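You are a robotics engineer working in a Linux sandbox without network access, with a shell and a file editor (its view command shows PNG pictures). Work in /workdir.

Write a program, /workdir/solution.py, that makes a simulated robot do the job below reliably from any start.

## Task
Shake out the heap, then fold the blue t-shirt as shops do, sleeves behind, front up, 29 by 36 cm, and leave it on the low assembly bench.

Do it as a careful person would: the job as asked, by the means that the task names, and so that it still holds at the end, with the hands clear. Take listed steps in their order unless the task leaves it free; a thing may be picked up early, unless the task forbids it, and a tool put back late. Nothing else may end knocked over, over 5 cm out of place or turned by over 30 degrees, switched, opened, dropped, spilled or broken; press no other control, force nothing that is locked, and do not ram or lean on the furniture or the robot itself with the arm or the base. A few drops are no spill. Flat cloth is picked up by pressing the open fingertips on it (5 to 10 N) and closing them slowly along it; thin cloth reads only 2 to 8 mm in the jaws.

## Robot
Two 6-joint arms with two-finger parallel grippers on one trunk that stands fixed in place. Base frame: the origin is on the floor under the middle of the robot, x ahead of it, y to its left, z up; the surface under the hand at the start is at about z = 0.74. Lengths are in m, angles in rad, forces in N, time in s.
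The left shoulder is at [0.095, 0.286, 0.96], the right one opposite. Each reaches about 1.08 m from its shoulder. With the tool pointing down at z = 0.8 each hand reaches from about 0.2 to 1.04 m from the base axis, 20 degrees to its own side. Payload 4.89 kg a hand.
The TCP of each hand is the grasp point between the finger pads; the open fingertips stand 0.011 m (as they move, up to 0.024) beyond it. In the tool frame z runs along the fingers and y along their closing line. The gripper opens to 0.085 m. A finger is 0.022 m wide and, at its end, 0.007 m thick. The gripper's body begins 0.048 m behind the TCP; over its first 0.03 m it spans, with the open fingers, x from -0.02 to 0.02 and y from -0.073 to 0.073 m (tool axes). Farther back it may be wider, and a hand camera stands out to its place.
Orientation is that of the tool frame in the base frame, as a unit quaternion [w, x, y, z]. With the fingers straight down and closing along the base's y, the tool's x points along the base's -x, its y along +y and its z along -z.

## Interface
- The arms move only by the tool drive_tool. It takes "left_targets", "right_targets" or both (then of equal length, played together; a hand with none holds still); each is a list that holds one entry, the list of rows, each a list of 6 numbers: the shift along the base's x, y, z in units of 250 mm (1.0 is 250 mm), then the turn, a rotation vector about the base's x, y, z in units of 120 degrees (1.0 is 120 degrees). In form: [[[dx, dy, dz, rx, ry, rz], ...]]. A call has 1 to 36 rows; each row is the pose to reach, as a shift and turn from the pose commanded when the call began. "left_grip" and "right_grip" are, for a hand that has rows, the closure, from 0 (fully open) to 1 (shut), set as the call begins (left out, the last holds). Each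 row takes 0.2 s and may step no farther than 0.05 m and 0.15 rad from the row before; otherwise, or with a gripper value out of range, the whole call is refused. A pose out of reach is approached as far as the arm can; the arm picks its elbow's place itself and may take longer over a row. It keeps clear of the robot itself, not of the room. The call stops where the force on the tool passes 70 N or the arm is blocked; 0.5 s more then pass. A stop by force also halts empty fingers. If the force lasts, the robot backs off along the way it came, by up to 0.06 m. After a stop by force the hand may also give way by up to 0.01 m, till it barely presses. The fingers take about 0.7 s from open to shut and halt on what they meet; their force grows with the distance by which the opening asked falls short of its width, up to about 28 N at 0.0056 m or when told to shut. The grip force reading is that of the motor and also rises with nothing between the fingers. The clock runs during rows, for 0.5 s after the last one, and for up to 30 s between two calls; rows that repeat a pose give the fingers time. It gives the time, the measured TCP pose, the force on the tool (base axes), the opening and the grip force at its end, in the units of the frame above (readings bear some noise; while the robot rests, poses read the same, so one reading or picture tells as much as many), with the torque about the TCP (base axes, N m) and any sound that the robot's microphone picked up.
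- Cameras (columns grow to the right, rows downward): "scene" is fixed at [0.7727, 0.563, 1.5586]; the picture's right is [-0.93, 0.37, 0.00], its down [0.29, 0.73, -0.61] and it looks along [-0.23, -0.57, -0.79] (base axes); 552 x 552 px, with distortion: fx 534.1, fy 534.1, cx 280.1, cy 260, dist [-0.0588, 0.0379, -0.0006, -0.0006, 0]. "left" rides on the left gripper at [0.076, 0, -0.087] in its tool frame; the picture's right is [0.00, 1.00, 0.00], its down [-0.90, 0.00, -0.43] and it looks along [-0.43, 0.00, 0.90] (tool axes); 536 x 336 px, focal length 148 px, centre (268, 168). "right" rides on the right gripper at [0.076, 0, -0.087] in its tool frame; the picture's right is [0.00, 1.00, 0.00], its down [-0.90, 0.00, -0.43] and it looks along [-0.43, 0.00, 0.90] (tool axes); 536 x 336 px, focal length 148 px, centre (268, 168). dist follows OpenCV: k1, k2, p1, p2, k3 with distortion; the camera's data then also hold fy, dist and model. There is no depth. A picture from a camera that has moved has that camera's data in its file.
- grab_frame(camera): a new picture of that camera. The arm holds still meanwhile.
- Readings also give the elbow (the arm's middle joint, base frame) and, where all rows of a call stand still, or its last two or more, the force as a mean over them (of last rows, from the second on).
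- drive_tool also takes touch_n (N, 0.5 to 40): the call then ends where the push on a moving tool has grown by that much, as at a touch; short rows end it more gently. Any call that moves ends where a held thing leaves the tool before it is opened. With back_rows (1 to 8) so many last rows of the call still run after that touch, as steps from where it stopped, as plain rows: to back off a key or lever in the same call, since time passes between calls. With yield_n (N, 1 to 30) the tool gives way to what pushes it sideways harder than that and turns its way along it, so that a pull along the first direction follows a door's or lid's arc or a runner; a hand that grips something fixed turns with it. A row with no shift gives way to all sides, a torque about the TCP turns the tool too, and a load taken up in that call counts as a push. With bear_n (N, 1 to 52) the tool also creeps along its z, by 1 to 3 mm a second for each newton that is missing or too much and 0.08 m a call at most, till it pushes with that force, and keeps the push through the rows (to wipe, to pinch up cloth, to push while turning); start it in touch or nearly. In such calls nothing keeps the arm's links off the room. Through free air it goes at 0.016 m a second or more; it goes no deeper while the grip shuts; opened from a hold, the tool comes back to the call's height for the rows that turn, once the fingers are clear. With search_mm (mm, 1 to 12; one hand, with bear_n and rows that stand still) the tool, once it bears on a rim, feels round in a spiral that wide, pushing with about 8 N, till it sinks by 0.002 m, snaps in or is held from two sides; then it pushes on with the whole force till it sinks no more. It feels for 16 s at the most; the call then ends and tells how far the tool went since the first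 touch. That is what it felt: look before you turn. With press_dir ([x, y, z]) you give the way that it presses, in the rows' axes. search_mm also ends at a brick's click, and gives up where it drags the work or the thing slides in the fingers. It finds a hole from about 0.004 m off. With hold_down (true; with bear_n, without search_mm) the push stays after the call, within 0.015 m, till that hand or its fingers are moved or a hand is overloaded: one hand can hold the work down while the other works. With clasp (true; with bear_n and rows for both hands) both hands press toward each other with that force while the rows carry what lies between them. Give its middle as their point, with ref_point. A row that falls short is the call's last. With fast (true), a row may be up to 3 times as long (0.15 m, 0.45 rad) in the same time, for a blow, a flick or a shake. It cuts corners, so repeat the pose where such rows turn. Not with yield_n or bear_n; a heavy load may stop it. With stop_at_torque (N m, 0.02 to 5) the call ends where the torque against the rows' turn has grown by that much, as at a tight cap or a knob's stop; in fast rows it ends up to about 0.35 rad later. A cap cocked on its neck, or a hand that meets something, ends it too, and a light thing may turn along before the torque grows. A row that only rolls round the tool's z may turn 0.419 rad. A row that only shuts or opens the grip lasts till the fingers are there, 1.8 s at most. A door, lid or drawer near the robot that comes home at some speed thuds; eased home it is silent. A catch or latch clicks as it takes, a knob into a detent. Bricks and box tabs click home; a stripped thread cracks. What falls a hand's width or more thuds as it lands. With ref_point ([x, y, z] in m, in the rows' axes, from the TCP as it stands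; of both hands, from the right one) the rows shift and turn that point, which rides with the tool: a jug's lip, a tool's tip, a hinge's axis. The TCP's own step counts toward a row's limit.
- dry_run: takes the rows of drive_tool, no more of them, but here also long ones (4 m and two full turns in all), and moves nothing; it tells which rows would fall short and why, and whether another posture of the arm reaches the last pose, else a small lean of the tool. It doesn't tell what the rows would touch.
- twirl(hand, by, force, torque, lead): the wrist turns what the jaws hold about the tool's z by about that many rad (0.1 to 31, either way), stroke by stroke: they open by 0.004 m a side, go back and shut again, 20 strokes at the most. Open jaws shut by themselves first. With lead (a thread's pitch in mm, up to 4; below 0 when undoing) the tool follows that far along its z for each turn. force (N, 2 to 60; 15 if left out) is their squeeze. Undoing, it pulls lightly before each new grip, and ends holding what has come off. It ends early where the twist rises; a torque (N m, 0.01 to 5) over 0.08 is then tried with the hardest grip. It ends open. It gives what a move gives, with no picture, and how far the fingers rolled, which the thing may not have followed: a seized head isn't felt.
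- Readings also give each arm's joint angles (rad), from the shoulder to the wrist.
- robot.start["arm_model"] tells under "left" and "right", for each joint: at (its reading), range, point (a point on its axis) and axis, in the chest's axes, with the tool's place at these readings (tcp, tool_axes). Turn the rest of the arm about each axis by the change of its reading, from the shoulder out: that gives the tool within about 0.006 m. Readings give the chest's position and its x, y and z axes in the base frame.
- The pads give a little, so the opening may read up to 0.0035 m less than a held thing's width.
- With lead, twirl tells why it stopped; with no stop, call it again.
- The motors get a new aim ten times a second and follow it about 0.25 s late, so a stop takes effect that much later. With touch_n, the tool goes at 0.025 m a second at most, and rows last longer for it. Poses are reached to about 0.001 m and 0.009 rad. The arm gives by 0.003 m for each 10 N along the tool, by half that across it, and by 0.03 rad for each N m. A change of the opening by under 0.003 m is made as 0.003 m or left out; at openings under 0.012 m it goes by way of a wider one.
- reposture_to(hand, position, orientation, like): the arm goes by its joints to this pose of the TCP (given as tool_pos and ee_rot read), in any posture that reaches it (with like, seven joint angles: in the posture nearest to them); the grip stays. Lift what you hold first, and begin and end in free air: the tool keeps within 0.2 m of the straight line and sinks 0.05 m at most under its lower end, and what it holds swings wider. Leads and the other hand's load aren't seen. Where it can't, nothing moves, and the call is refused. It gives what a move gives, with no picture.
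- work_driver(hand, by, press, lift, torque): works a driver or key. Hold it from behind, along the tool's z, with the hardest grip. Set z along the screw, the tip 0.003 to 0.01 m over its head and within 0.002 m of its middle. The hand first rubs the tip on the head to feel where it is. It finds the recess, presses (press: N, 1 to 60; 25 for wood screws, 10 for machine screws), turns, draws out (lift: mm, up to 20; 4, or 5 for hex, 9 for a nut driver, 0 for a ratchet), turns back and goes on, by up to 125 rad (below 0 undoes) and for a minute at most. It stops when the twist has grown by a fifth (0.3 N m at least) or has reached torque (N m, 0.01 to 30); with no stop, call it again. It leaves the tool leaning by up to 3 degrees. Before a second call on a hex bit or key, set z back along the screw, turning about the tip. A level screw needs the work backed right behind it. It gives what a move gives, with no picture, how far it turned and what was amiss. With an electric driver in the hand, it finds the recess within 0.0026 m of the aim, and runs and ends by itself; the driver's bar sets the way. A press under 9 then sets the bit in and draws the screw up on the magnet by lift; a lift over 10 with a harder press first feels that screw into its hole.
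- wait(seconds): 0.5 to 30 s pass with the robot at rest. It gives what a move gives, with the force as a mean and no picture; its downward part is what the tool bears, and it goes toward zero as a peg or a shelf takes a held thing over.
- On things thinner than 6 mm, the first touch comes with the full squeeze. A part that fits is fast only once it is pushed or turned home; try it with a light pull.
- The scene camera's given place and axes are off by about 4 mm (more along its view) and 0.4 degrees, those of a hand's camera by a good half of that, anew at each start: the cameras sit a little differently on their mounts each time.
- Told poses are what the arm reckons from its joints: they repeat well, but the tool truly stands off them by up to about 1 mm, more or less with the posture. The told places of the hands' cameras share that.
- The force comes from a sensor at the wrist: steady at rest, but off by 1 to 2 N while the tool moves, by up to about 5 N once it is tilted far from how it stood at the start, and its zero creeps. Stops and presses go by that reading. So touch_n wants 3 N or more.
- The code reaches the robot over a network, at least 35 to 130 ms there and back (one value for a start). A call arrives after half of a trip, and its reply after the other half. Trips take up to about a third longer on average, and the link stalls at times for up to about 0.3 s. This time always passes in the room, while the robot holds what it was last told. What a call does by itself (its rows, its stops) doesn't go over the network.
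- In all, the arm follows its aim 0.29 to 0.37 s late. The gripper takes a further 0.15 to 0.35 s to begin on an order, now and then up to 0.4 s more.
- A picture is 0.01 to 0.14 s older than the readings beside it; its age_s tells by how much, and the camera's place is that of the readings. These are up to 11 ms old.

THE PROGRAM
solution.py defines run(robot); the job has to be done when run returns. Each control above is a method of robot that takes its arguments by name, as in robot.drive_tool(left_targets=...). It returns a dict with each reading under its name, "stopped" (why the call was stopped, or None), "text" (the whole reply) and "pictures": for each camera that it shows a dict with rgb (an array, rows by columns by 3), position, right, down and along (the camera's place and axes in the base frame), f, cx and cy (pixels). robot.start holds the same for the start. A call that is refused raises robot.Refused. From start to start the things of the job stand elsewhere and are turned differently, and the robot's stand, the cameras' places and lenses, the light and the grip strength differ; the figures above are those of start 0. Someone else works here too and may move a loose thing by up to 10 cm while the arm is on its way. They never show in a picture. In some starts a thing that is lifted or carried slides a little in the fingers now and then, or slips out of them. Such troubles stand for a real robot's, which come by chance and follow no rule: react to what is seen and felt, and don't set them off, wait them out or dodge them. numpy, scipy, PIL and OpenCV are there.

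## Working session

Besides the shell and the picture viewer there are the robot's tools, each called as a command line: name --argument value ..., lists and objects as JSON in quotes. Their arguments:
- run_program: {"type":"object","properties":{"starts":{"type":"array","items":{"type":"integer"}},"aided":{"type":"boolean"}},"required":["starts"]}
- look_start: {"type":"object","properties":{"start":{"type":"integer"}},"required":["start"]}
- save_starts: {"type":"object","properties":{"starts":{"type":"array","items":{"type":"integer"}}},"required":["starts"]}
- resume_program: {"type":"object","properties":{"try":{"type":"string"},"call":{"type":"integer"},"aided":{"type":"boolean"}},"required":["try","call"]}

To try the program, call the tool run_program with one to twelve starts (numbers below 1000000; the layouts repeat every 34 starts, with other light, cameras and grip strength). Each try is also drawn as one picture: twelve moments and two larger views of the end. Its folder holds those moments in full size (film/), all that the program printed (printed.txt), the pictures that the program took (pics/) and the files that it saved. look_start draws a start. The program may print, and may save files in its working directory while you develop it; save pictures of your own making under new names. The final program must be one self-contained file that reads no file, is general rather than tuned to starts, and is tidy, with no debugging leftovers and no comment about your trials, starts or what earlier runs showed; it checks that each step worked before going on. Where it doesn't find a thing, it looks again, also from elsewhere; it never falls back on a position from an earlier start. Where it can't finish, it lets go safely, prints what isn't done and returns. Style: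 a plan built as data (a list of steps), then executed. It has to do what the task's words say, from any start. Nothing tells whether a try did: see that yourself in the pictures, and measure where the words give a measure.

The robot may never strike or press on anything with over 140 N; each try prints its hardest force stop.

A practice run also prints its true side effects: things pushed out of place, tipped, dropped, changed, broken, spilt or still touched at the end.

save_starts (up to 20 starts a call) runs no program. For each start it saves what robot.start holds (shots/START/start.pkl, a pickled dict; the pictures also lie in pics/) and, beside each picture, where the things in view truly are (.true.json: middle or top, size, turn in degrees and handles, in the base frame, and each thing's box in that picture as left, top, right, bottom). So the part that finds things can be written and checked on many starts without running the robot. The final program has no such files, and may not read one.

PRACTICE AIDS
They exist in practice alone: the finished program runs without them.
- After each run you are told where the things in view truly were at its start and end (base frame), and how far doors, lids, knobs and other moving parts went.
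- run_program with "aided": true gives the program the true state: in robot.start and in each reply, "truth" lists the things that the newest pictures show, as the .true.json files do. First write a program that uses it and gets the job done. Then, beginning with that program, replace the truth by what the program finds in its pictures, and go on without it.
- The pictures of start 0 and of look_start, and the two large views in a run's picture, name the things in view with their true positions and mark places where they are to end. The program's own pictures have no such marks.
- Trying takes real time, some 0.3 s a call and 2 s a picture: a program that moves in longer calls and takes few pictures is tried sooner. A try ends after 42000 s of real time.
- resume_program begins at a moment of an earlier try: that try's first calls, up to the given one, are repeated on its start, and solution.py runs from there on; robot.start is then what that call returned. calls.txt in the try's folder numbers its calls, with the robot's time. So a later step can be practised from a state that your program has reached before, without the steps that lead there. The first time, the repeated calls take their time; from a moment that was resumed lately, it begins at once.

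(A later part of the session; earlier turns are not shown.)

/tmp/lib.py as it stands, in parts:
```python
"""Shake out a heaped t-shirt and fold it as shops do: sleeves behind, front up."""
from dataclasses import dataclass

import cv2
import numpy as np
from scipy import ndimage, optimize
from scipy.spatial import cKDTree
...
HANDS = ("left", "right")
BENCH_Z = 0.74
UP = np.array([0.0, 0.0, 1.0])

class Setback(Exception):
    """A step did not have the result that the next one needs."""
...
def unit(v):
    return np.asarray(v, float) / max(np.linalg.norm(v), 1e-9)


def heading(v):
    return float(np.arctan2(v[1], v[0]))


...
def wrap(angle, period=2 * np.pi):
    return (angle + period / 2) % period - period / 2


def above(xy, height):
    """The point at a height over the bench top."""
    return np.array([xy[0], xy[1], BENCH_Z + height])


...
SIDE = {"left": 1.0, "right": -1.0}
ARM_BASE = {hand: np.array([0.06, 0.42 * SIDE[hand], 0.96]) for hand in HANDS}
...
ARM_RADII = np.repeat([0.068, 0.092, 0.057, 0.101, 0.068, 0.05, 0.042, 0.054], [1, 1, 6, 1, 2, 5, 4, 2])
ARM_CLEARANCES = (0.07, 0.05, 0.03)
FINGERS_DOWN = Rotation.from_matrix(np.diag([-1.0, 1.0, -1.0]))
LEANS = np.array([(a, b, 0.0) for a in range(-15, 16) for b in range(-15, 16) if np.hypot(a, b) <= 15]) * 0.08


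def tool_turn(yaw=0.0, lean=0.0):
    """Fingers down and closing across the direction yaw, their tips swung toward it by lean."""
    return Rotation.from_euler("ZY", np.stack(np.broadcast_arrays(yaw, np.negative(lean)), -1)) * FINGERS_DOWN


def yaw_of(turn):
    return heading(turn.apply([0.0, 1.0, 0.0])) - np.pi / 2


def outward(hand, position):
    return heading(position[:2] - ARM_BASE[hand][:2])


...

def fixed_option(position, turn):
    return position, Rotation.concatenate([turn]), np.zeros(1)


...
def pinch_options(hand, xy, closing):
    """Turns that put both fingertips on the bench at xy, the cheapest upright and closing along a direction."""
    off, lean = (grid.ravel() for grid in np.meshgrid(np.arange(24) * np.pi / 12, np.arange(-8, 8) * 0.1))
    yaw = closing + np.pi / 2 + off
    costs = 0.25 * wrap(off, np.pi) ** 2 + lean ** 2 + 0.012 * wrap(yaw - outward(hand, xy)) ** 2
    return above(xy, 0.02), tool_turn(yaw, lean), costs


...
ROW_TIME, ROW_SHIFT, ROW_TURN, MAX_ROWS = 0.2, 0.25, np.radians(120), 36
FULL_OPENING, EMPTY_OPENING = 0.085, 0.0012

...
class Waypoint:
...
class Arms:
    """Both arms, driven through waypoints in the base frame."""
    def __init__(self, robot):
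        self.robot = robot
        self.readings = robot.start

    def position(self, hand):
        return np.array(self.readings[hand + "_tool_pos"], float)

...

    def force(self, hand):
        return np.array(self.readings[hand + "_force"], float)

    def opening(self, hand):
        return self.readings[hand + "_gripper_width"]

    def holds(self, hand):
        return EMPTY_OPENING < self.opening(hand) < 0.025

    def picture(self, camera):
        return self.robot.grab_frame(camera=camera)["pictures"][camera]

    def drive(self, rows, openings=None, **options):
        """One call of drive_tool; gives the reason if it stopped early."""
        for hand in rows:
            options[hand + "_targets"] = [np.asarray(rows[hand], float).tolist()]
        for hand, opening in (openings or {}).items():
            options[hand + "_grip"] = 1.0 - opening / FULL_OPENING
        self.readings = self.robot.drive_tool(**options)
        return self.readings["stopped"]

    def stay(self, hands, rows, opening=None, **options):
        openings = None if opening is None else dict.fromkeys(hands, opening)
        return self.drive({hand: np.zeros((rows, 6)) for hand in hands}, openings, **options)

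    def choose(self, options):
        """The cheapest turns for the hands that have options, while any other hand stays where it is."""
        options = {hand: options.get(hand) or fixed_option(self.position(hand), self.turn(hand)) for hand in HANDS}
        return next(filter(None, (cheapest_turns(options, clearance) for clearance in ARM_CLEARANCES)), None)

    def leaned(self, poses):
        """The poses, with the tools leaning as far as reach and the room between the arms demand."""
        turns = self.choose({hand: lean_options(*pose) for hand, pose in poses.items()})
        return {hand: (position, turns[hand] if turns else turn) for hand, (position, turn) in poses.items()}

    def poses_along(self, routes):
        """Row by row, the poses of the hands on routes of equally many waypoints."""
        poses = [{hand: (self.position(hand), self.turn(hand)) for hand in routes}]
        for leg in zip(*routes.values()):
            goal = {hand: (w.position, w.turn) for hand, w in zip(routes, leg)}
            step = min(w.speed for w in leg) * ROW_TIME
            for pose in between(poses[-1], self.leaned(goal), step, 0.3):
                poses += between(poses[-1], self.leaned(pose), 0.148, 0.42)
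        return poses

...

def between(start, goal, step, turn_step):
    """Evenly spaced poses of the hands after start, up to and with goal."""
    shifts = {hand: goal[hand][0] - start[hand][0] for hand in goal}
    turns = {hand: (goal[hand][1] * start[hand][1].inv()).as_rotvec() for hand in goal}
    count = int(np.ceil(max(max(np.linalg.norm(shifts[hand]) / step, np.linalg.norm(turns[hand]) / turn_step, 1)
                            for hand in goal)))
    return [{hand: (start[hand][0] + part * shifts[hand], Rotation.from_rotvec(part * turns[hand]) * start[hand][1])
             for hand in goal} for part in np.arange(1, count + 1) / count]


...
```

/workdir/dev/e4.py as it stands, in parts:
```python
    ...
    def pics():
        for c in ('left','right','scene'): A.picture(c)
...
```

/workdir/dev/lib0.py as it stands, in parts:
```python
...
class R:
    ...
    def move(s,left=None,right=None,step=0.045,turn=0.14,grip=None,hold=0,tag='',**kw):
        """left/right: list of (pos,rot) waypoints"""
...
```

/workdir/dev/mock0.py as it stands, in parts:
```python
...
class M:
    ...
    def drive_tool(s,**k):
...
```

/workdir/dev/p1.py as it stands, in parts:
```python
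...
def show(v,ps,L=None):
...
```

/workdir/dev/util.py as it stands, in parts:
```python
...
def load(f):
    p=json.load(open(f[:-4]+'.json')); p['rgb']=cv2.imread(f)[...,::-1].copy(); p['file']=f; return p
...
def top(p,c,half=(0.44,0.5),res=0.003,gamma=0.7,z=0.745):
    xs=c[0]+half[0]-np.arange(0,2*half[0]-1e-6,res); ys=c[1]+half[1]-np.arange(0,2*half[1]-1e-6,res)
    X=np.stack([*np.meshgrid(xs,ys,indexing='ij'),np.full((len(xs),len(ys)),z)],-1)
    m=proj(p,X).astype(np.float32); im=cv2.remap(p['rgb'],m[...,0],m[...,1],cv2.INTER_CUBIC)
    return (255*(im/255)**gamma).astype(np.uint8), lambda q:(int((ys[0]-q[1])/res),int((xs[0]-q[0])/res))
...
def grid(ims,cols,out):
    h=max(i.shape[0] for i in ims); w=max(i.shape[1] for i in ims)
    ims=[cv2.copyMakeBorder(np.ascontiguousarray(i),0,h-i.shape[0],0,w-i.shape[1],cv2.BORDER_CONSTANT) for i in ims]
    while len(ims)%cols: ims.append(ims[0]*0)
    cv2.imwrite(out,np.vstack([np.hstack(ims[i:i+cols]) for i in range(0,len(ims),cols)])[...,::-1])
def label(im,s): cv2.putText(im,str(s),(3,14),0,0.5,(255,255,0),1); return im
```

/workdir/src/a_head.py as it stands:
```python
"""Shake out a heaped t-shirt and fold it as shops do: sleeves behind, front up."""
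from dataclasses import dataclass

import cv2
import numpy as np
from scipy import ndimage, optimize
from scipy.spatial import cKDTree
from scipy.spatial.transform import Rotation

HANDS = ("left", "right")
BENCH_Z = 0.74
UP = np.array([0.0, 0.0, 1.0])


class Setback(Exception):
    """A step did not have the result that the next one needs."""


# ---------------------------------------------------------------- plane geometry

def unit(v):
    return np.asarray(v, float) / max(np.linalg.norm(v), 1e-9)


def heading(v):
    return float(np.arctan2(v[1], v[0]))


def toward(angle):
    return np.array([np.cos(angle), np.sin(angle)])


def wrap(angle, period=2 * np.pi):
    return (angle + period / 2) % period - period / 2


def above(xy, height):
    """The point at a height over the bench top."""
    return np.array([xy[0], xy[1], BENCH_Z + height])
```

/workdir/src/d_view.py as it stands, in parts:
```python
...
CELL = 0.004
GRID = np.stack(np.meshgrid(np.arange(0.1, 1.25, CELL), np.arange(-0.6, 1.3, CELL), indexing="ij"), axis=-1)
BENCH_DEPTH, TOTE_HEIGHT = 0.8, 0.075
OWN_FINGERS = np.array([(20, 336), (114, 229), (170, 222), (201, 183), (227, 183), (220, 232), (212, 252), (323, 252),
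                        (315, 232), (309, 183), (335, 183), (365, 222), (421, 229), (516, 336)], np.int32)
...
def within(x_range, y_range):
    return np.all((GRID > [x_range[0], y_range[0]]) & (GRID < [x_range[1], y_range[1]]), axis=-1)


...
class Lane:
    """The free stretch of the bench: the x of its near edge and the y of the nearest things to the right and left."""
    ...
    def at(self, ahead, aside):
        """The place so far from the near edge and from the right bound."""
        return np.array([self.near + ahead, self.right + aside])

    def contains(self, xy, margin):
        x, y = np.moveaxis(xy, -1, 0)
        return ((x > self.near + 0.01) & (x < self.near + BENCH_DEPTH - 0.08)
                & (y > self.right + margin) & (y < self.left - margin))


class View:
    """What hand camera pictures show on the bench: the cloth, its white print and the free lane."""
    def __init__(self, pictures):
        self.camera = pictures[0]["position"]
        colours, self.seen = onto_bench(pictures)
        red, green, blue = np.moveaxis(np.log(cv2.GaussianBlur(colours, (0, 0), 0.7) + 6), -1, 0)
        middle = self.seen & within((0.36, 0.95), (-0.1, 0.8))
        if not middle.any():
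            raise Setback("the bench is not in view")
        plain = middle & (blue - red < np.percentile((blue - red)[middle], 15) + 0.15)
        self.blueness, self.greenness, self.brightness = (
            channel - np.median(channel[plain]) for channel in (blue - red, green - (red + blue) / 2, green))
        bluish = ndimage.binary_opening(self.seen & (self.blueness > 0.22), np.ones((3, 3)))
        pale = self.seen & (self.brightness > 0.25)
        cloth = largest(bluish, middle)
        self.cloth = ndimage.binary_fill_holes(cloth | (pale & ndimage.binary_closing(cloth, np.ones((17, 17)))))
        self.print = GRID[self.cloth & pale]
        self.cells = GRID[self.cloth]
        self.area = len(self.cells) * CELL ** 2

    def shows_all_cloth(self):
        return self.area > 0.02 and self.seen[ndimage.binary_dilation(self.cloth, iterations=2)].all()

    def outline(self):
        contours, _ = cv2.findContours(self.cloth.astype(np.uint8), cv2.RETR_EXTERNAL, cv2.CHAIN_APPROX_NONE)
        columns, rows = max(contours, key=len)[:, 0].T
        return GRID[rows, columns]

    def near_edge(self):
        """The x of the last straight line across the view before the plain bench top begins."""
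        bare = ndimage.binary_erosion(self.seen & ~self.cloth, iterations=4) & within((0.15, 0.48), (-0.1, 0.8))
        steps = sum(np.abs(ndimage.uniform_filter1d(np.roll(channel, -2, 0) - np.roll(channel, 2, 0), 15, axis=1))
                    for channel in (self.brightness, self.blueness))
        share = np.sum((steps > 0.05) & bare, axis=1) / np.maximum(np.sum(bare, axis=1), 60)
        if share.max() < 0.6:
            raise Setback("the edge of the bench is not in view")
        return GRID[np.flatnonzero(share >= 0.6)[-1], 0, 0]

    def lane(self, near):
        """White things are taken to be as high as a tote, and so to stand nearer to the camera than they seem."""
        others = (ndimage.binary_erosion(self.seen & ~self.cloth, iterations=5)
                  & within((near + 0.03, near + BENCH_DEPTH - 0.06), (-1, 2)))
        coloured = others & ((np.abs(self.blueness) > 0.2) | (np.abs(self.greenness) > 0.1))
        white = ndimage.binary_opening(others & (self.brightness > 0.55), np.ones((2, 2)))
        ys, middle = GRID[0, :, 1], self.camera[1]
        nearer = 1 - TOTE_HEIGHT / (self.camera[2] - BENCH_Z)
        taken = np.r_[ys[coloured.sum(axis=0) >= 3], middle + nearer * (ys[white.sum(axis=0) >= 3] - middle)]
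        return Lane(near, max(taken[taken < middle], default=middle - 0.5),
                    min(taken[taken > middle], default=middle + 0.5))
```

```bash
cd /workdir; python3 - <<'E'
s=open('src/d_view.py').read()
s=s.replace("""        white = ndimage.binary_opening(others & (self.brightness > 0.55), np.ones((2, 2)))
""","""        white = others & (self.brightness > 0.3) & (self.brightness - ndimage.minimum_filter(self.brightness, 5) > 0.3)
""").replace("self.seen & ~self.cloth, iterations=4)","self.seen & ~self.cloth, iterations=8)").replace("ndimage.binary_erosion(self.seen & ~self.cloth, iterations=8) & within((0.15, 0.48), (-0.1, 0.8))","(ndimage.binary_erosion(self.seen, iterations=3) & within((0.15, 0.48), (-0.1, 0.8))\n                & ~ndimage.binary_dilation(self.cloth, iterations=8))")
i=s.index("    def outline(self):"); j=s.index("    def near_edge")
s=s[:i]+'''    def pointedness(self, points, radius):
        """The share of a disc round each point that is free of cloth: 0.5 at an edge, 0.75 at a square corner."""
        return 1 - self.tree.query_ball_point(points, radius, return_length=True) * CELL ** 2 / (np.pi * radius ** 2)

    def corner(self, direction, points=None):
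        """The pointed place of the outline that lies farthest in a direction."""
        points = self.outline if points is None else points
        return points[np.argmax(points @ unit(direction) + 0.08 * self.pointedness(points, 0.04))]

    def inside(self, tip, depth=0.022):
        """The place on the cloth a little way in from a tip."""
        return tip + depth * unit(self.cells[self.tree.query_ball_point(tip, 0.05)].mean(axis=0) - tip)

'''+s[j:]
s=s.replace("""        self.area = len(self.cells) * CELL ** 2
""","""        self.area = len(self.cells) * CELL ** 2
        self.outline = GRID[self.cloth & ~ndimage.binary_erosion(self.cloth)]
        self.tree = cKDTree(self.cells)
        self.shows_print = len(self.print) * CELL ** 2 > 0.004
""")
s+='''class Sheet:
    """The cloth measured from its near end: v runs from the middle of that end away from the robot, u to the left."""

    def __init__(self, view):
        self.across = np.array([0.0, 1.0])
        for _ in range(2):
            self.along = np.array([self.across[1], -self.across[0]])
            self.corners = {hand: view.corner(SIDE[hand] * self.across - self.along) for hand in HANDS}
            self.across = unit(self.corners["left"] - self.corners["right"])
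        self.along = np.array([self.across[1], -self.across[0]])
        self.origin = (self.corners["left"] + self.corners["right"]) / 2
        self.u, self.v = self.local(view.cells).T
        self.length = self.v.max()
        self.end_width = np.linalg.norm(self.corners["left"] - self.corners["right"])
        self.print = self.local(view.print).mean(axis=0) if view.shows_print else None

    def local(self, points):
        return (points - self.origin) @ np.array([self.across, self.along]).T

    def place(self, u, v):
        return self.origin + u * self.across + v * self.along

    def sides(self, v):
        """The u of the right and the left edge."""
        return span(self.u[np.abs(self.v - v) < CELL])

    def ends(self, u):
        """The v of the near and the far edge."""
        return span(self.v[np.abs(self.u - u) < CELL])

    def widths(self, start, end):
        return np.array([np.diff(self.sides(v))[0] for v in np.arange(start, end, 0.02)])

    def has_square_end(self):
        """Whether the near end is straight, faces the robot and has parallel sides."""
        sags = [self.ends(u)[0] for u in np.linspace(-0.4, 0.4, 9) * self.end_width]
        flare = self.widths(0.05, 0.26) - self.end_width
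        return bool(self.along[0] > 0.9 and np.all(np.abs(sags) < 0.035) and np.all((flare > -0.04) & (flare < 0.1)))


def span(values):
    return (values.min() - CELL / 4, values.max() + CELL / 4) if len(values) else (np.nan, np.nan)


'''
open('src/d_view.py','w').write(s)

s=open('src/b_kin.py').read()
s=s.replace('''    costs = 0.25 * wrap(off, np.pi) ** 2 + lean ** 2 + 0.012 * wrap(yaw - outward(hand, xy)) ** 2
    return above(xy, 0.02), tool_turn(yaw, lean), costs
''','''    twist = np.abs(wrap(yaw - outward(hand, xy)))
    costs = 0.25 * wrap(off, np.pi) ** 2 + lean ** 2 + 0.012 * twist ** 2
    return above(xy, 0.02), tool_turn(yaw, lean)[twist < MAX_TWIST], costs[twist < MAX_TWIST]
''').replace('''ARM_CLEARANCES = (0.07, 0.05, 0.03)
''','''ARM_CLEARANCES = (0.07, 0.05, 0.03)
MAX_TWIST = 2.0
GRIPPER_SPHERES = np.array([(0.076, 0, -0.1, 0.028), (0, 0.055, -0.065, 0.02), (0, -0.055, -0.065, 0.02),
                            (0, 0, -0.11, 0.04), (0, 0, -0.17, 0.045), (0, 0, -0.24, 0.06)])
''')
s=s.replace('''def fixed_option(''','''def crowding(position, turns, right_bound):
    """For each turn, how deep the gripper and its camera come into the bench or a tote beyond right_bound."""
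    centres = position + GRIPPER_SPHERES[:, :3] @ turns.as_matrix().transpose(0, 2, 1)
    over_bench = centres[..., 2] - GRIPPER_SPHERES[:, 3] - BENCH_Z
    off_tote = np.maximum(over_bench - TOTE_HEIGHT, centres[..., 1] - GRIPPER_SPHERES[:, 3] - right_bound)
    return np.maximum(0.01 - np.minimum(over_bench, off_tote), 0).max(axis=1)


def fixed_option(''')
open('src/b_kin.py','w').write(s)
s=open('src/a_head.py').read()
s=s.replace("BENCH_Z = 0.74\n","BENCH_Z, BENCH_DEPTH, TOTE_HEIGHT = 0.74, 0.8, 0.075\n").replace("ndimage, optimize","ndimage").replace("from dataclasses import dataclass\n","from collections import Counter\nfrom dataclasses import dataclass\nfrom typing import Callable\n")
open('src/a_head.py','w').write(s)
s=open('src/d_view.py').read().replace("BENCH_DEPTH, TOTE_HEIGHT = 0.8, 0.075\n",""); open('src/d_view.py','w').write(s)

s=open('src/c_motion.py').read()
s=s.replace('''        self.readings = robot.start

''','''        self.readings = robot.start
        self.right_bound = -np.inf

''').replace('''        self.readings = self.robot.drive_tool(**options)
        return''','''        try:
            self.readings = self.robot.drive_tool(**options)
        except self.robot.Refused as refusal:
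            raise Setback(f"a move was refused: {refusal}") from refusal
        return''').replace('''    def force(self, hand):
        return np.array(self.readings[hand + "_force"], float)

    def opening(self, hand):
        return self.readings[hand + "_gripper_width"]

    def holds(self, hand):
        return EMPTY_OPENING < self.opening(hand) < 0.025
''','''    def poses(self, hands):
        return {hand: (self.position(hand), self.turn(hand)) for hand in hands}

    def distance_to(self, poses):
        return max(np.linalg.norm(self.position(hand) - position) for hand, (position, _) in poses.items())

    def holds(self, hand):
        return EMPTY_OPENING < self.readings[hand + "_gripper_width"] < 0.03
''')
s=s.replace('''        options = {hand: options.get(hand) or fixed''','''        options = {hand: (position, turns, costs + 40 * crowding(position, turns, self.right_bound))
                   for hand, (position, turns, costs) in options.items()}
        options = {hand: options.get(hand) or fixed''')
i=s.index("    def poses_along"); j=s.index("def between")
s=s[:i]+'''    def poses_along(self, routes, limits):
        """Row by row, the poses of the hands on routes of equally many waypoints."""
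        poses = [self.poses(routes)]
        for leg in zip(*routes.values()):
            goal = {hand: (w.position, w.turn) for hand, w in zip(routes, leg)}
            step = min(w.speed for w in leg) * ROW_TIME
            for pose in between(poses[-1], self.leaned(goal), step, 0.8 * limits[1]):
                poses += between(poses[-1], self.leaned(pose), *limits)
        return poses

    def follow(self, routes, openings=None, touch=None):
        """Move the hands together through their waypoints, or with touch until they meet that force."""
        options, limits = ({"touch_n": touch}, PLAIN_ROW) if touch else ({"fast": True}, FAST_ROW)
        poses, shortfalls = self.poses_along(routes, limits), 0
        while len(poses) > 1:
            rows = rows_of_call(poses)
            count = min(map(len, rows.values()))
            stopped = self.drive(rows, openings, **options)
            if stopped and touch:
                return
            if stopped or shortfalls > 3:
                raise Setback(stopped or "a hand does not get to its place")
            if self.distance_to(poses[count]) > 0.015:
                shortfalls += 1
                count = min(np.argmin([self.distance_to(pose) for pose in poses[:count + 1]]) + 2, len(poses) - 1)
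                here = self.poses(routes)
                poses[count:count + 1] = [here] + between(here, poses[count], *limits)
            poses, openings = poses[count:], None


def rows_of_call(poses):
    """As many of the poses after the first as one call takes, as rows of drive_tool."""
    rows = {hand: [] for hand in poses[0]}
    for pose in poses[1:MAX_ROWS + 1]:
        for hand, (position, turn) in poses[0].items():
            rows[hand].append(np.r_[(pose[hand][0] - position) / ROW_SHIFT,
                                    (pose[hand][1] * turn.inv()).as_rotvec() / ROW_TURN])
        if any(np.linalg.norm(rows[hand][-1][3:]) > 1.2 for hand in rows):
            break
    return rows


'''+s[j:]
s=s.replace("FULL_OPENING, EMPTY","PLAIN_ROW, FAST_ROW = (0.049, 0.14), (0.148, 0.43)\nFULL_OPENING, EMPTY")
open('src/c_motion.py','w').write(s)
E
cat > src/e_work.py <<'E'
# ---------------------------------------------------------------- handling cloth

PINCH_OPENING, PINCH_FORCE, TAUT_FORCE = 0.05, 7.0, 3.5
APPROACH_HEIGHTS = {"left": (0.26, 0.11, 0.04, 0.028), "right": (0.13, 0.05, 0.033, 0.028)}
RETREAT_HEIGHTS = {"left": 0.2, "right": 0.13}
PARKED = Waypoint(above((0.42, -0.34), 0.36), tool_turn(0.55), 0.7)
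VIEWPOINTS = ((0.58, 0.0, 0.0), (0.58, -0.13, 0.12), (0.56, 0.13, 0.12), (0.5, -0.3, -0.1), (0.5, 0.3, -0.1))


class Worker:
    """The moves that the steps of the plan are made of; each raises Setback if it goes wrong."""

    def __init__(self, robot):
        self.arms = Arms(robot)
        self.lane = None
        self.grips = {}

    def time(self):
        return self.arms.readings["time_s"]

    def look_from(self, x, y, lean):
        self.arms.follow({"left": [Waypoint(above((x, y), 0.62), tool_turn(0.0, lean), 0.7)], "right": [PARKED]},
                         dict.fromkeys(HANDS, FULL_OPENING))
        return self.arms.picture("left")

    def survey(self):
        """Look down on the bench, from more places if need be, until the whole shirt and its lane are seen."""
        near, middle = (self.lane.near, (self.lane.right + self.lane.left) / 2 - 0.03) if self.lane else (0.19, 0.35)
        pictures = []
        for x, aside, lean in VIEWPOINTS:
            pictures.append(self.look_from(x, middle + aside, lean + 1.25 * (near - 0.245)))
            view = View(pictures)
            edge = self.lane.near if self.lane else view.near_edge()
            if edge and view.shows_all_cloth():
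                break
        if not edge or view.area < 0.01:
            raise Setback("the shirt is not to be seen on the bench")
        self.lane = View(pictures[:1]).lane(edge)
        self.arms.right_bound = self.lane.right
        return view

    def pinch(self, spots, closing=None):
        """Press the open fingertips on the cloth and close them, by default across the line between the spots."""
        if closing is None:
            closing = heading(spots["left"] - spots["right"]) + np.pi / 2
        turns = self.arms.choose({hand: pinch_options(hand, spot, closing) for hand, spot in spots.items()})
        if not turns:
            raise Setback("the place to pinch is out of reach")
        self.arms.follow({hand: [Waypoint(above(spot, height), turns[hand], speed)
                                 for height, speed in zip(APPROACH_HEIGHTS[hand], (0.7, 0.5, 0.36, 0.1))]
                          for hand, spot in spots.items()}, dict.fromkeys(spots, PINCH_OPENING))
        self.arms.stay(spots, 3, bear_n=PINCH_FORCE, press_dir=[0, 0, -1])
        self.arms.stay(spots, 1, 0.0, bear_n=PINCH_FORCE, press_dir=[0, 0, -1])
        self.grips.update({hand: turns[hand] for hand in spots})
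        self.check_grips()

    def check_grips(self):
        for hand in self.grips:
            if not self.arms.holds(hand):
                raise Setback(f"the {hand} hand has no cloth")

    def carry(self, paths, touch=None):
        """Move the cloth along each hand's path of (xy, height, speed)."""
        self.arms.follow({hand: [Waypoint(above(xy, height), self.grips[hand], speed) for xy, height, speed in path]
                          for hand, path in paths.items()}, touch=touch)
        self.check_grips()

    def where(self, hand):
        position = self.arms.position(hand)
        return position[:2], position[2] - BENCH_Z

    def gap(self):
        return np.linalg.norm(self.arms.position("left") - self.arms.position("right"))

    def lift(self, places, height):
        """Raise the cloth off the bench and take it to places, the tools upright and turning with its edge."""
        swivel = 0.0
        if len(places) == 2:
            swivel = wrap(heading(places["left"] - places["right"])
                          - heading(self.arms.position("left") - self.arms.position("right")))
        routes = {}
        for hand, place in places.items():
            xy, now = self.where(hand)
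            twist = wrap(yaw_of(self.grips[hand]) - outward(hand, xy)) + swivel
            twist = np.clip(twist + outward(hand, xy) - outward(hand, place), -MAX_TWIST, MAX_TWIST)
            routes[hand] = [Waypoint(above(xy, max(now, RETREAT_HEIGHTS[hand])), self.grips[hand], 0.35)]
            self.grips[hand] = tool_turn(outward(hand, place) + twist)
            routes[hand].append(Waypoint(above(place, height), self.grips[hand], 0.5))
        self.arms.follow(routes)
        self.check_grips()

    def spread(self, right_place, height, length):
        """Hang the cloth between the hands, across the lane, and stretch it."""
        gap = min(self.gap() - 0.01, length)
        self.lift({"left": right_place + [0, gap], "right": right_place}, height)
        self.stretch(length)

    def stretch(self, length):
        """Draw the hands apart until the cloth is taut or they are that far apart, then ease off."""
        slack = length - self.gap()
        if slack < 0.02:
            return
        line = unit(self.where("left")[0] - self.where("right")[0])
        for shift, touch in ((slack / 2, TAUT_FORCE), (-0.006, None)):
            self.carry({hand: [(self.where(hand)[0] + SIDE[hand] * shift * line, self.where(hand)[1], 0.1)]
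                        for hand in HANDS}, touch)

    def shake(self):
        self.carry({hand: [(self.where(hand)[0], self.where(hand)[1] - dip, 0.74) for dip in (0.11, 0.11, 0, 0) * 2]
                    for hand in self.grips})

    def lay(self, right_y, path, lean=0.0):
        """Move both hands abreast along a path of (x, height, speed), no farther apart than the lane allows."""
        ys = {"right": right_y, "left": min(right_y + self.gap(), self.lane.left - 0.05)}
        leaning = [Rotation.from_rotvec([0, -lean * (height > 0.5), 0]) for _, height, _ in path]
        self.arms.follow({hand: [Waypoint(above((x, ys[hand]), height), tilt * self.grips[hand], speed)
                                 for (x, height, speed), tilt in zip(path, leaning)] for hand in HANDS})
        self.check_grips()

    def release(self):
        hands, self.grips = list(self.grips), {}
        self.arms.stay(hands, 1, 0.04)
        self.arms.follow({hand: [Waypoint(above(self.where(hand)[0], RETREAT_HEIGHTS[hand]), self.arms.turn(hand), 0.3)]
                          for hand in hands})

    def pinch_trail_end(self, expected):
        """With the right hand, find and pinch the end of the cloth that trails from the left one."""
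        for back in (0.12, 0.25):
            lookout = expected - [0.03, back]
            self.arms.follow({"right": [Waypoint(above(lookout, 0.28), tool_turn(1.2, 0.1), 0.7)]})
            view = View([self.arms.picture("right")])
            if view.area < 0.005:
                continue
            tip = view.corner([0, -1])
            if view.seen[np.linalg.norm(GRID - tip, axis=-1) < 0.03].all() and self.lane.contains(tip, 0.05):
                spot = view.inside(tip, 0.018)
                return self.pinch({"right": spot}, heading(spot - tip) + np.pi / 2)
        raise Setback("the end of the trail is not in view")

    def pinch_again(self, places):
        """Pinch the corners that were put down at these places."""
        view, spots = self.survey(), {}
        for hand, place in places.items():
            nearby = view.outline[np.linalg.norm(view.outline - place, axis=1) < 0.08]
            if not len(nearby):
                raise Setback("a corner is not where it was put down")
            spots[hand] = view.inside(view.corner(place - view.cells.mean(axis=0), nearby), 0.028)
        self.pinch(spots)

    def let_go(self):
        """Put down in the lane whatever is still held, and open the hands."""
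        for hand in [hand for hand in self.grips if not self.arms.holds(hand)]:
            xy, height = self.where(hand)
            away = [Waypoint(above(xy, max(height, 0.2)), self.arms.turn(hand), 0.3)] + [PARKED] * (hand == "right")
            self.grips.pop(hand)
            self.arms.follow({hand: away}, {hand: PINCH_OPENING})
        if self.grips:
            low, high = self.lane.at(0.12, 0.12), (self.lane.near + 0.65, self.lane.left - 0.1)
            places = {hand: np.clip(self.where(hand)[0], low, high) for hand in self.grips}
            try:
                self.carry({hand: [(xy, self.where(hand)[1], 0.4), (xy, 0.08, 0.4)] for hand, xy in places.items()})
            finally:
                self.release()


E
cat > src/f_plan.py <<'E'
# ---------------------------------------------------------------- the steps

PACKET_WIDTH, PACKET_LENGTH = 0.29, 0.36
SHIRT_LENGTH, HEM_WIDTH, PRINT_HEIGHT = 0.68, 0.47, 0.452
STRIP_WIDTH = PACKET_WIDTH - 0.02
FOLD_BULGE = 0.012
TIME_LIMIT = 520.0


def reach_ahead(y, radius):
    """The largest x at which the right hand is within a radius of its arm's base."""
    base = ARM_BASE["right"]
    return base[0] + np.sqrt(max(radius ** 2 - (y - base[1]) ** 2, 0.1))


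def lay_away(lane, length, drop):
    """Spread and shake the cloth, then lay it down with its lower end toward the robot."""
    start = lane.at(0.1, 0.08)
    end = min(lane.near + 0.62, reach_ahead(start[1], 1.02))
    path = [(start[0], drop + 0.08, 0.4), (start[0] + 0.06, drop - 0.02, 0.3),
            (end, max(drop + 0.04 + start[0] - end, 0.06), 0.35), (end, 0.05, 0.3)]
    return [(Worker.spread, start + [0.05, 0.0], drop + 0.12, length), (Worker.shake,),
            (Worker.lay, start[1], path), (Worker.release,)]


def lay_flat(lane):
    """Swing the shirt out by its hem, and draw the hem back to the near edge as the collar lands."""
    y = lane.right + 0.11
    far = min(reach_ahead(y, 0.9), 0.8)
    path = [(0.62, 0.71, 0.4), (0.4, 0.7, 0.56), (far, 0.7, 0.74), (far + 0.02, 0.69, 0.74), (far + 0.04, 0.64, 0.74),
            (far + 0.06, 0.52, 0.74), (far + 0.03, 0.4, 0.74), (lane.near + 0.12, 0.09, 0.4),
            (lane.near + 0.04, 0.035, 0.2)]
    return [(Worker.spread, np.array([0.62, y]), 0.73, HEM_WIDTH - 0.03), (Worker.lay, y, path, 0.6), (Worker.release,)]


def shake_out(view, lane, attempt):
    """Hang the shirt by a tip and shake it, take its lowest corner as well, and lay it out between the two."""
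    tips = view.outline[lane.contains(view.outline, 0.06)]
    if not len(tips):
        return None
    scores = view.pointedness(tips, 0.06) + 0.3 * np.linalg.norm(tips - view.cells.mean(axis=0), axis=1)
    if attempt % 3 == 2:
        scores -= np.linalg.norm(tips - tips[np.argmax(scores)], axis=1) < 0.12
    tip = tips[np.argmax(scores)]
    spot = view.inside(tip, 0.018)
    start = np.array([0.53, max(lane.right + 0.1, 0.05)])
    trail = [(start + [0, aside], height, 0.4) for aside, height in ((0.2, 0.79), (0.55, 0.62), (0.66, 0.45))]
    return [(Worker.pinch, {"left": spot}, heading(spot - tip) + np.pi / 2), (Worker.lift, {"left": start}, 0.9),
            (Worker.shake,), (Worker.carry, {"left": trail}), (Worker.pinch_trail_end, start + [0, 0.2]),
            *lay_away(lane, 0.77, 0.47)]


def spread_sleeves(view, lane, _):
    """Laid out by a diagonal, the shirt is a triangle with one sleeve at its near tip and one at the farther end."""
    ends = [view.corner([0.7, SIDE[hand]]) for hand in HANDS]
    base = ends[0] - ends[1]
    nearward = unit([-base[1], base[0]])
    apex = view.corner(nearward)
    if view.area < 0.15 or np.linalg.norm(base) < 0.55 or (apex - ends[0]) @ nearward < 0.3:
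        return None
    if np.ptp(view.cells[(apex - view.cells) @ nearward < 0.1] @ unit(base)) < 0.38:
        ends = [apex, max(ends, key=lambda end: np.linalg.norm(end - apex))]
    if np.linalg.norm(ends[0] - ends[1]) < 0.52:
        return None
    spots = {hand: view.inside(end) for hand, end in zip(HANDS, sorted(ends, key=lambda end: -end[1]))}
    return [(Worker.pinch, spots), *lay_away(lane, 0.68, 0.55)]


def hem_spots(view):
    sheet = Sheet(view)
    if sheet.has_square_end() and abs(sheet.end_width - HEM_WIDTH) < 0.06 and sheet.length > 0.38:
        return {hand: view.inside(corner, 0.028) for hand, corner in sheet.corners.items()}
    return None


def turn_over(view, lane, _):
    """With the back up, put the hem down along the right side and take its corners in the other hands."""
    spots = hem_spots(view)
    if not spots or view.shows_print:
        return None
    y = max(lane.right + 0.1, 0.03)
    places = {"left": np.array([lane.near + 0.07, y]), "right": np.array([lane.near + 0.46, y])}
    over = {"left": np.array([lane.near + 0.2, y + 0.5]), "right": np.array([lane.near + 0.28, y + 0.13])}
    return [(Worker.pinch, spots), (Worker.lift, over, 0.55),
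            (Worker.carry, {hand: [(xy, 0.36, 0.4)] for hand, xy in over.items()}),
            (Worker.lift, {hand: xy + [0, 0.08] for hand, xy in places.items()}, 0.16),
            (Worker.carry, {hand: [(xy, 0.04, 0.25)] for hand, xy in places.items()}), (Worker.release,),
            (Worker.pinch_again, {"left": places["right"], "right": places["left"]}), *lay_flat(lane)]


def flatten(view, lane, _):
    """With the front up, lay the shirt flat by its hem."""
    spots = hem_spots(view)
    return spots and view.shows_print and [(Worker.pinch, spots), *lay_flat(lane)]


def front_up_sheet(view):
    """The sheet, if the shirt lies at about its full length with the print up and the hem toward the robot."""
    sheet = Sheet(view)
    if (view.shows_print and sheet.has_square_end() and -0.07 < sheet.print[1] - PRINT_HEIGHT < 0.035
            and sheet.length - sheet.print[1] > SHIRT_LENGTH - PRINT_HEIGHT - 0.035):
        return sheet
    return None


def fold_under(sheet, side, hem_u, shoulder_u, inward, drag):
    """Lift the shirt by a lengthwise line, so that the part beyond it hangs, and lay the line down over that part."""
    spots = {"left": sheet.place(shoulder_u, sheet.ends(shoulder_u)[1] - 0.03),
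             "right": sheet.place(hem_u, sheet.ends(hem_u)[0] + 0.03)}
    out = SIDE[side] * sheet.across
    raised = {"left": [(spots["left"] - 0.02 * out, 0.1, 0.25), (spots["left"] - inward[0] * out, 0.22, 0.25)],
              "right": [(spots["right"] - 0.01 * out, 0.06, 0.25), (spots["right"] - inward[1] * out, 0.13, 0.25)]}
    length = SHIRT_LENGTH - 0.085
    ends = {"left": spots["right"] + length * unit(spots["left"] - spots["right"]), "right": spots["right"]}
    short = length - np.linalg.norm(spots["left"] - spots["right"]) > 0.02 and sheet.print[1] < PRINT_HEIGHT - 0.01
    return [(Worker.pinch, spots), (Worker.carry, raised), *[(Worker.stretch, length)] * bool(short),
            (Worker.lay_line, (ends if short else spots), out, drag), (Worker.release,)]


def fold_right(view, lane, _):
    """Fold the right side and its sleeve under, and draw the shirt to the right of the lane."""
    sheet = front_up_sheet(view)
    if not sheet or abs(sheet.end_width - HEM_WIDTH) > 0.04 or abs(sheet.print[0]) > 0.035:
        return None
    u = FOLD_BULGE - STRIP_WIDTH / 2
    room = min(sheet.place(u, v)[1] for v in (0.0, SHIRT_LENGTH)) - lane.right - 0.085
    return fold_under(sheet, "right", u, u + 1.3 * sheet.print[0], (0.07, 0.0), np.clip(room, 0.05, 0.2))


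def folded_edge(sheet):
    """The straight line of the right edge, as u of v, if that side is folded under."""
    vs = np.arange(0.06, sheet.length - 0.1, 0.02)
    us = np.array([sheet.sides(v)[0] for v in vs])
    edge = np.poly1d(np.polyfit(vs, us, 1))
    straight = np.abs(us - edge(vs)).max() < 0.025
    return edge if straight and abs(sheet.print[0] - edge(sheet.print[1]) - STRIP_WIDTH / 2) < 0.035 else None


def fold_left(view, lane, _):
    """Fold the left side and its sleeve under, along a line parallel to the right edge."""
    sheet = front_up_sheet(view)
    edge = sheet and folded_edge(sheet)
    if edge is None or sheet.widths(0.05, sheet.length - 0.1).max() < STRIP_WIDTH + 0.05:
        return None
    hem_u, shoulder_u = edge([0.03, sheet.length - 0.05]) + STRIP_WIDTH - FOLD_BULGE / 2
    return fold_under(sheet, "left", hem_u, shoulder_u, (0.17, 0.12), 0.015)


def fold_across(view, lane, _):
    """Lift the strip by its middle and lay it down with the hem half under the chest."""
    sheet = front_up_sheet(view)
    if not sheet or np.abs(sheet.widths(0.05, sheet.length - 0.1) - STRIP_WIDTH).max() > 0.05:
        return None
    v = sheet.length - PACKET_LENGTH
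    spots = {hand: sheet.place(u - 0.03 * SIDE[hand], v) for hand, u in zip(("right", "left"), sheet.sides(v))}
    path = CROSS()
    return [(Worker.pinch, spots),
            (Worker.carry, {hand: [(spot + ahead * sheet.along, height, speed) for ahead, height, speed in path]
                            for hand, spot in spots.items()}), (Worker.release,)]


def packet_size(view):
    """The width and length of the folded shirt, or None if it is not a square packet with the print on top."""
    sheet = Sheet(view)
    if not view.shows_print or sheet.length < 0.25:
        return None
    width, length = np.ptp(sheet.u), np.ptp(sheet.v)
    neat = (abs(width - PACKET_WIDTH) < 0.045 and abs(length - PACKET_LENGTH) < 0.04
            and view.area > 0.78 * width * length and abs(sheet.print[0]) < 0.04)
    return (width, length) if neat else None


@dataclass(frozen=True)
class Step:
    """build(view, lane, attempt) gives the step's moves if the shirt lies ready for it."""
    name: str
    build: Callable
    attempts: int = 3


PLAN = [
    Step("shake out the heap", shake_out, attempts=12),
    Step("spread the sleeves", spread_sleeves, attempts=2),
    Step("turn the front up", turn_over),
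    Step("lay the shirt flat", flatten),
    Step("fold the right side behind", fold_right),
    Step("fold the left side behind", fold_left),
    Step("fold the hem behind", fold_across),
]


# ---------------------------------------------------------------- running the plan

def next_step(view, lane, attempts):
    """The latest step of the plan that the shirt lies ready for, with its moves."""
    for step in reversed(PLAN):
        moves = attempts[step] < step.attempts and step.build(view, lane, attempts[step])
        if moves:
            return step, moves
    raise Setback("no step of the plan fits how the shirt lies")


def work(worker):
    """Look, do the next step and look again, until the shirt is folded; gives its size."""
    attempts = Counter()
    while True:
        view = worker.survey()
        size = packet_size(view)
        if size:
            return size
        if worker.time() > TIME_LIMIT:
            raise Setback("the time is up")
        step, moves = next_step(view, worker.lane, attempts)
        if step is PLAN[0]:
            attempts = Counter({step: attempts[step]})
        attempts[step] += 1
        print(f"{worker.time():.0f} s: {step.name}")
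        try:
            for move, *arguments in moves:
                move(worker, *arguments)
        except Setback as setback:
            print(f"  broken off: {setback}")
            worker.let_go()


def run(robot):
    try:
        width, length = work(Worker(robot))
        print(f"Done: the shirt lies folded, front up, {100 * width:.0f} by {100 * length:.0f} cm.")
    except Setback as setback:
        print(f"Not done: the shirt is not folded, as {setback}.")
E
python3 - <<'E'
s=open('/workdir/src/e_work.py').read()
s=s.replace('''    def release(self):''','''    def lay_line(self, spots, out, drag):
        """Lower the hands outward, to some way beyond the spots."""
        path = ((drag - 0.09, 0.11, 0.25), (drag - 0.01, 0.05, 0.2), (drag, 0.035, 0.1))
        self.carry({hand: [(spot + shift * out, height, speed) for shift, height, speed in path]
                    for hand, spot in spots.items()})

    def release(self):''')
open('/workdir/src/e_work.py','w').write(s)
s=open('/workdir/src/d_view.py').read()
s=s.replace('''        if share.max() < 0.6:
            raise Setback("the edge of the bench is not in view")
        return GRID[np.flatnonzero(share >= 0.6)[-1], 0, 0]''','''        return max(GRID[share >= 0.6, 0, 0], default=None)''')
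open('/workdir/src/d_view.py','w').write(s)
E
cat > dev/var.py <<'E'


VAR=[0]
def CROSS():
    if VAR[0]%2: return ((0.02, 0.12, 0.25), (0.14, 0.33, 0.3), (-0.14, 0.1, 0.25), (-0.21, 0.05, 0.2), (-0.22, 0.04, 0.1))
    return ((0.03, 0.1, 0.25), (0.16, 0.24, 0.3), (-0.14, 0.11, 0.25), (-0.23, 0.05, 0.2), (-0.24, 0.04, 0.1))
E
cat > dev/p3.py <<'E'
import sys,time; sys.path[:0]=['dev','/tmp','.']
from p1 import *
from collections import Counter
def decide(v,L):
    sz=S.packet_size(v)
    if sz: return 'DONE %.3f %.3f'%sz,{}
    st,m=S.next_step(v,L,Counter()); return st.build.__name__,m[0][1]
def draw(v,ps,L,name,spots):
    im=show(v,ps,L)
    for h,q in spots.items(): cv2.circle(im,(im.shape[1]-1-int(round((q[1]+.6)/S.CELL)),im.shape[0]-1-int(round((q[0]-.1)/S.CELL))),3,(255,0,0) if h=='left' else (0,255,0),-1)
    return label(im[35:,70:-100].copy(),name)
if __name__=='__main__':
  ims=[]
  for s in (0,1,4,9,13,15,17,18,21,22,23,32):
    for p in pics(f'runs/005_start{s}'):
        if p['n'] in (2,44,60):
            t=time.time(); v=S.View([p]); L=v.lane(lay(s)[0]); n,sp=decide(v,L); sh=S.Sheet(v)
            print(s,p['n'],n,(np.array([L.right,L.left])-lay(s)[1:]).round(3),'w%.3f l%.3f'%(sh.end_width,sh.length),sh.has_square_end(),None if sh.print is None else sh.print.round(3),round(time.time()-t,2))
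            ims.append(draw(v,[p],L,f'{s} {n}',sp))
  for f in ('098','113','127'):
    p=load(f'runs/009_start13/pics/{f}_left.png'); v=S.View([p]); L=S.Lane(*lay(13)); n,sp=decide(v,L); sh=S.Sheet(v); print(f,n,sp,sh.end_width,sh.length,sh.has_square_end(),sh.print,sh.widths(.05,sh.length-.1).round(3)); ims.append(draw(v,[p],L,n,sp))
  grid(ims,8,'v/a.png')
E
cat src/*.py dev/var.py > /tmp/lib.py; python3 dev/p3.py
```

```text
0 2 shake_out [ 0.01  -0.006] w0.214 l0.237 False None 0.11
0 44 shake_out [ 0.003 -0.006] w0.732 l0.243 False [-0.008  0.031] 0.1
0 60 shake_out [ 0.006 -0.034] w0.490 l0.455 False [-0.111  0.015] 0.11
1 2 shake_out [0.015 0.002] w0.172 l0.242 False None 0.08
1 44 flatten [0.018 0.002] w0.465 l0.544 True [-0.029  0.43 ] 0.16
1 60 fold_right [0.018 0.002] w0.456 l0.627 True [-0.013  0.398] 0.11
4 2 shake_out [ 0.007 -0.026] w0.218 l0.234 False None 0.08
4 44 turn_over [0.007 0.004] w0.460 l0.519 True None 0.16
4 60 shake_out [0.007 0.004] w0.573 l0.530 False [0.014 0.12 ] 0.12
9 2 shake_out [ 0.002 -0.002] w0.180 l0.239 False None 0.09
9 44 shake_out [ 0.009 -0.002] w0.728 l0.506 False None 0.13
9 60 shake_out [ 0.002 -0.006] w0.564 l0.549 False None 0.13
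13 2 shake_out [-0.014 -0.004] w0.180 l0.236 False None 0.09
13 44 flatten [-0.014 -0.004] w0.465 l0.542 True [-0.023  0.436] 0.11
13 60 fold_right [-0.01  -0.004] w0.464 l0.668 True [-0.007  0.432] 0.1
15 2 shake_out [-0.123 -0.004] w0.179 l0.242 False None 0.09
15 44 shake_out [-0.127 -0.004] w0.641 l0.505 False None 0.12
15 60 turn_over [-0.123 -0.004] w0.456 l0.576 True None 0.1
17 2 shake_out [ 0.019 -0.028] w0.223 l0.231 False None 0.09
17 44 shake_out [ 0.015 -0.028] w0.672 l0.492 False None 0.12
17 60 shake_out [ 0.012 -0.002] w0.545 l0.573 False [-0.008  0.14 ] 0.13
18 2 shake_out [ 0.01  -0.004] w0.176 l0.245 False None 0.07
18 44 shake_out [ 0.01  -0.027] w0.684 l0.504 False None 0.1
18 60 shake_out [ 0.014 -0.004] w0.514 l0.628 False [0.026 0.156] 0.12
21 2 shake_out [ 0.012 -0.002] w0.214 l0.232 False None 0.08
21 44 shake_out [ 0.023 -0.002] w0.708 l0.207 False [-0.008  0.081] 0.09
21 60 shake_out [ 0.023 -0.002] w0.209 l0.294 False None 0.08
22 2 shake_out [-0.002 -0.002] w0.218 l0.236 False None 0.08
22 44 shake_out [ 0.005 -0.026] w0.724 l0.298 False None 0.09
22 60 shake_out [ 0.001 -0.002] w0.154 l0.419 False None 0.09
23 2 shake_out [0.003 0.   ] w0.171 l0.244 False None 0.07
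23 44 turn_over [0.003 0.   ] w0.465 l0.580 True None 0.11
23 60 turn_over [0.003 0.   ] w0.452 l0.672 True None 0.1
32 2 shake_out [ 0.019 -0.002] w0.180 l0.237 False None 0.07
32 44 flatten [ 0.008 -0.002] w0.449 l0.537 True [-0.032  0.431] 0.1
32 60 fold_right [ 0.022 -0.002] w0.440 l0.621 True [-0.001  0.412] 0.09
098 fold_left {'left': array([0.9069885 , 0.31629374]), 'right': array([0.30892058, 0.30429784])} 0.40407920015759324 0.6684630139206751 True [-0.04995465  0.437415  ] [0.41  0.41  0.41  0.414 0.41  0.41  0.41  0.406 0.402 0.402 0.402 0.402
 0.402 0.398 0.394 0.398 0.398 0.398 0.458 0.474 0.486 0.498 0.51  0.378
 0.39  0.394]
113 fold_left {'left': array([0.91900311, 0.31551602]), 'right': array([0.31694864, 0.31843816])} 0.3240987503832747 0.6737205859071667 True [-0.01805356  0.44311796] [0.322 0.322 0.326 0.318 0.322 0.322 0.322 0.322 0.322 0.326 0.326 0.326
 0.326 0.326 0.326 0.326 0.326 0.326 0.326 0.326 0.326 0.326 0.334 0.318
 0.326 0.33  0.338]
127 shake_out {'left': array([0.37511  , 0.0621622])} 0.3200999843798812 0.36188692799974076 True [0.0037097 0.1320274] [0.334 0.338 0.342 0.342 0.354 0.354 0.358 0.362 0.37  0.374 0.378]
```

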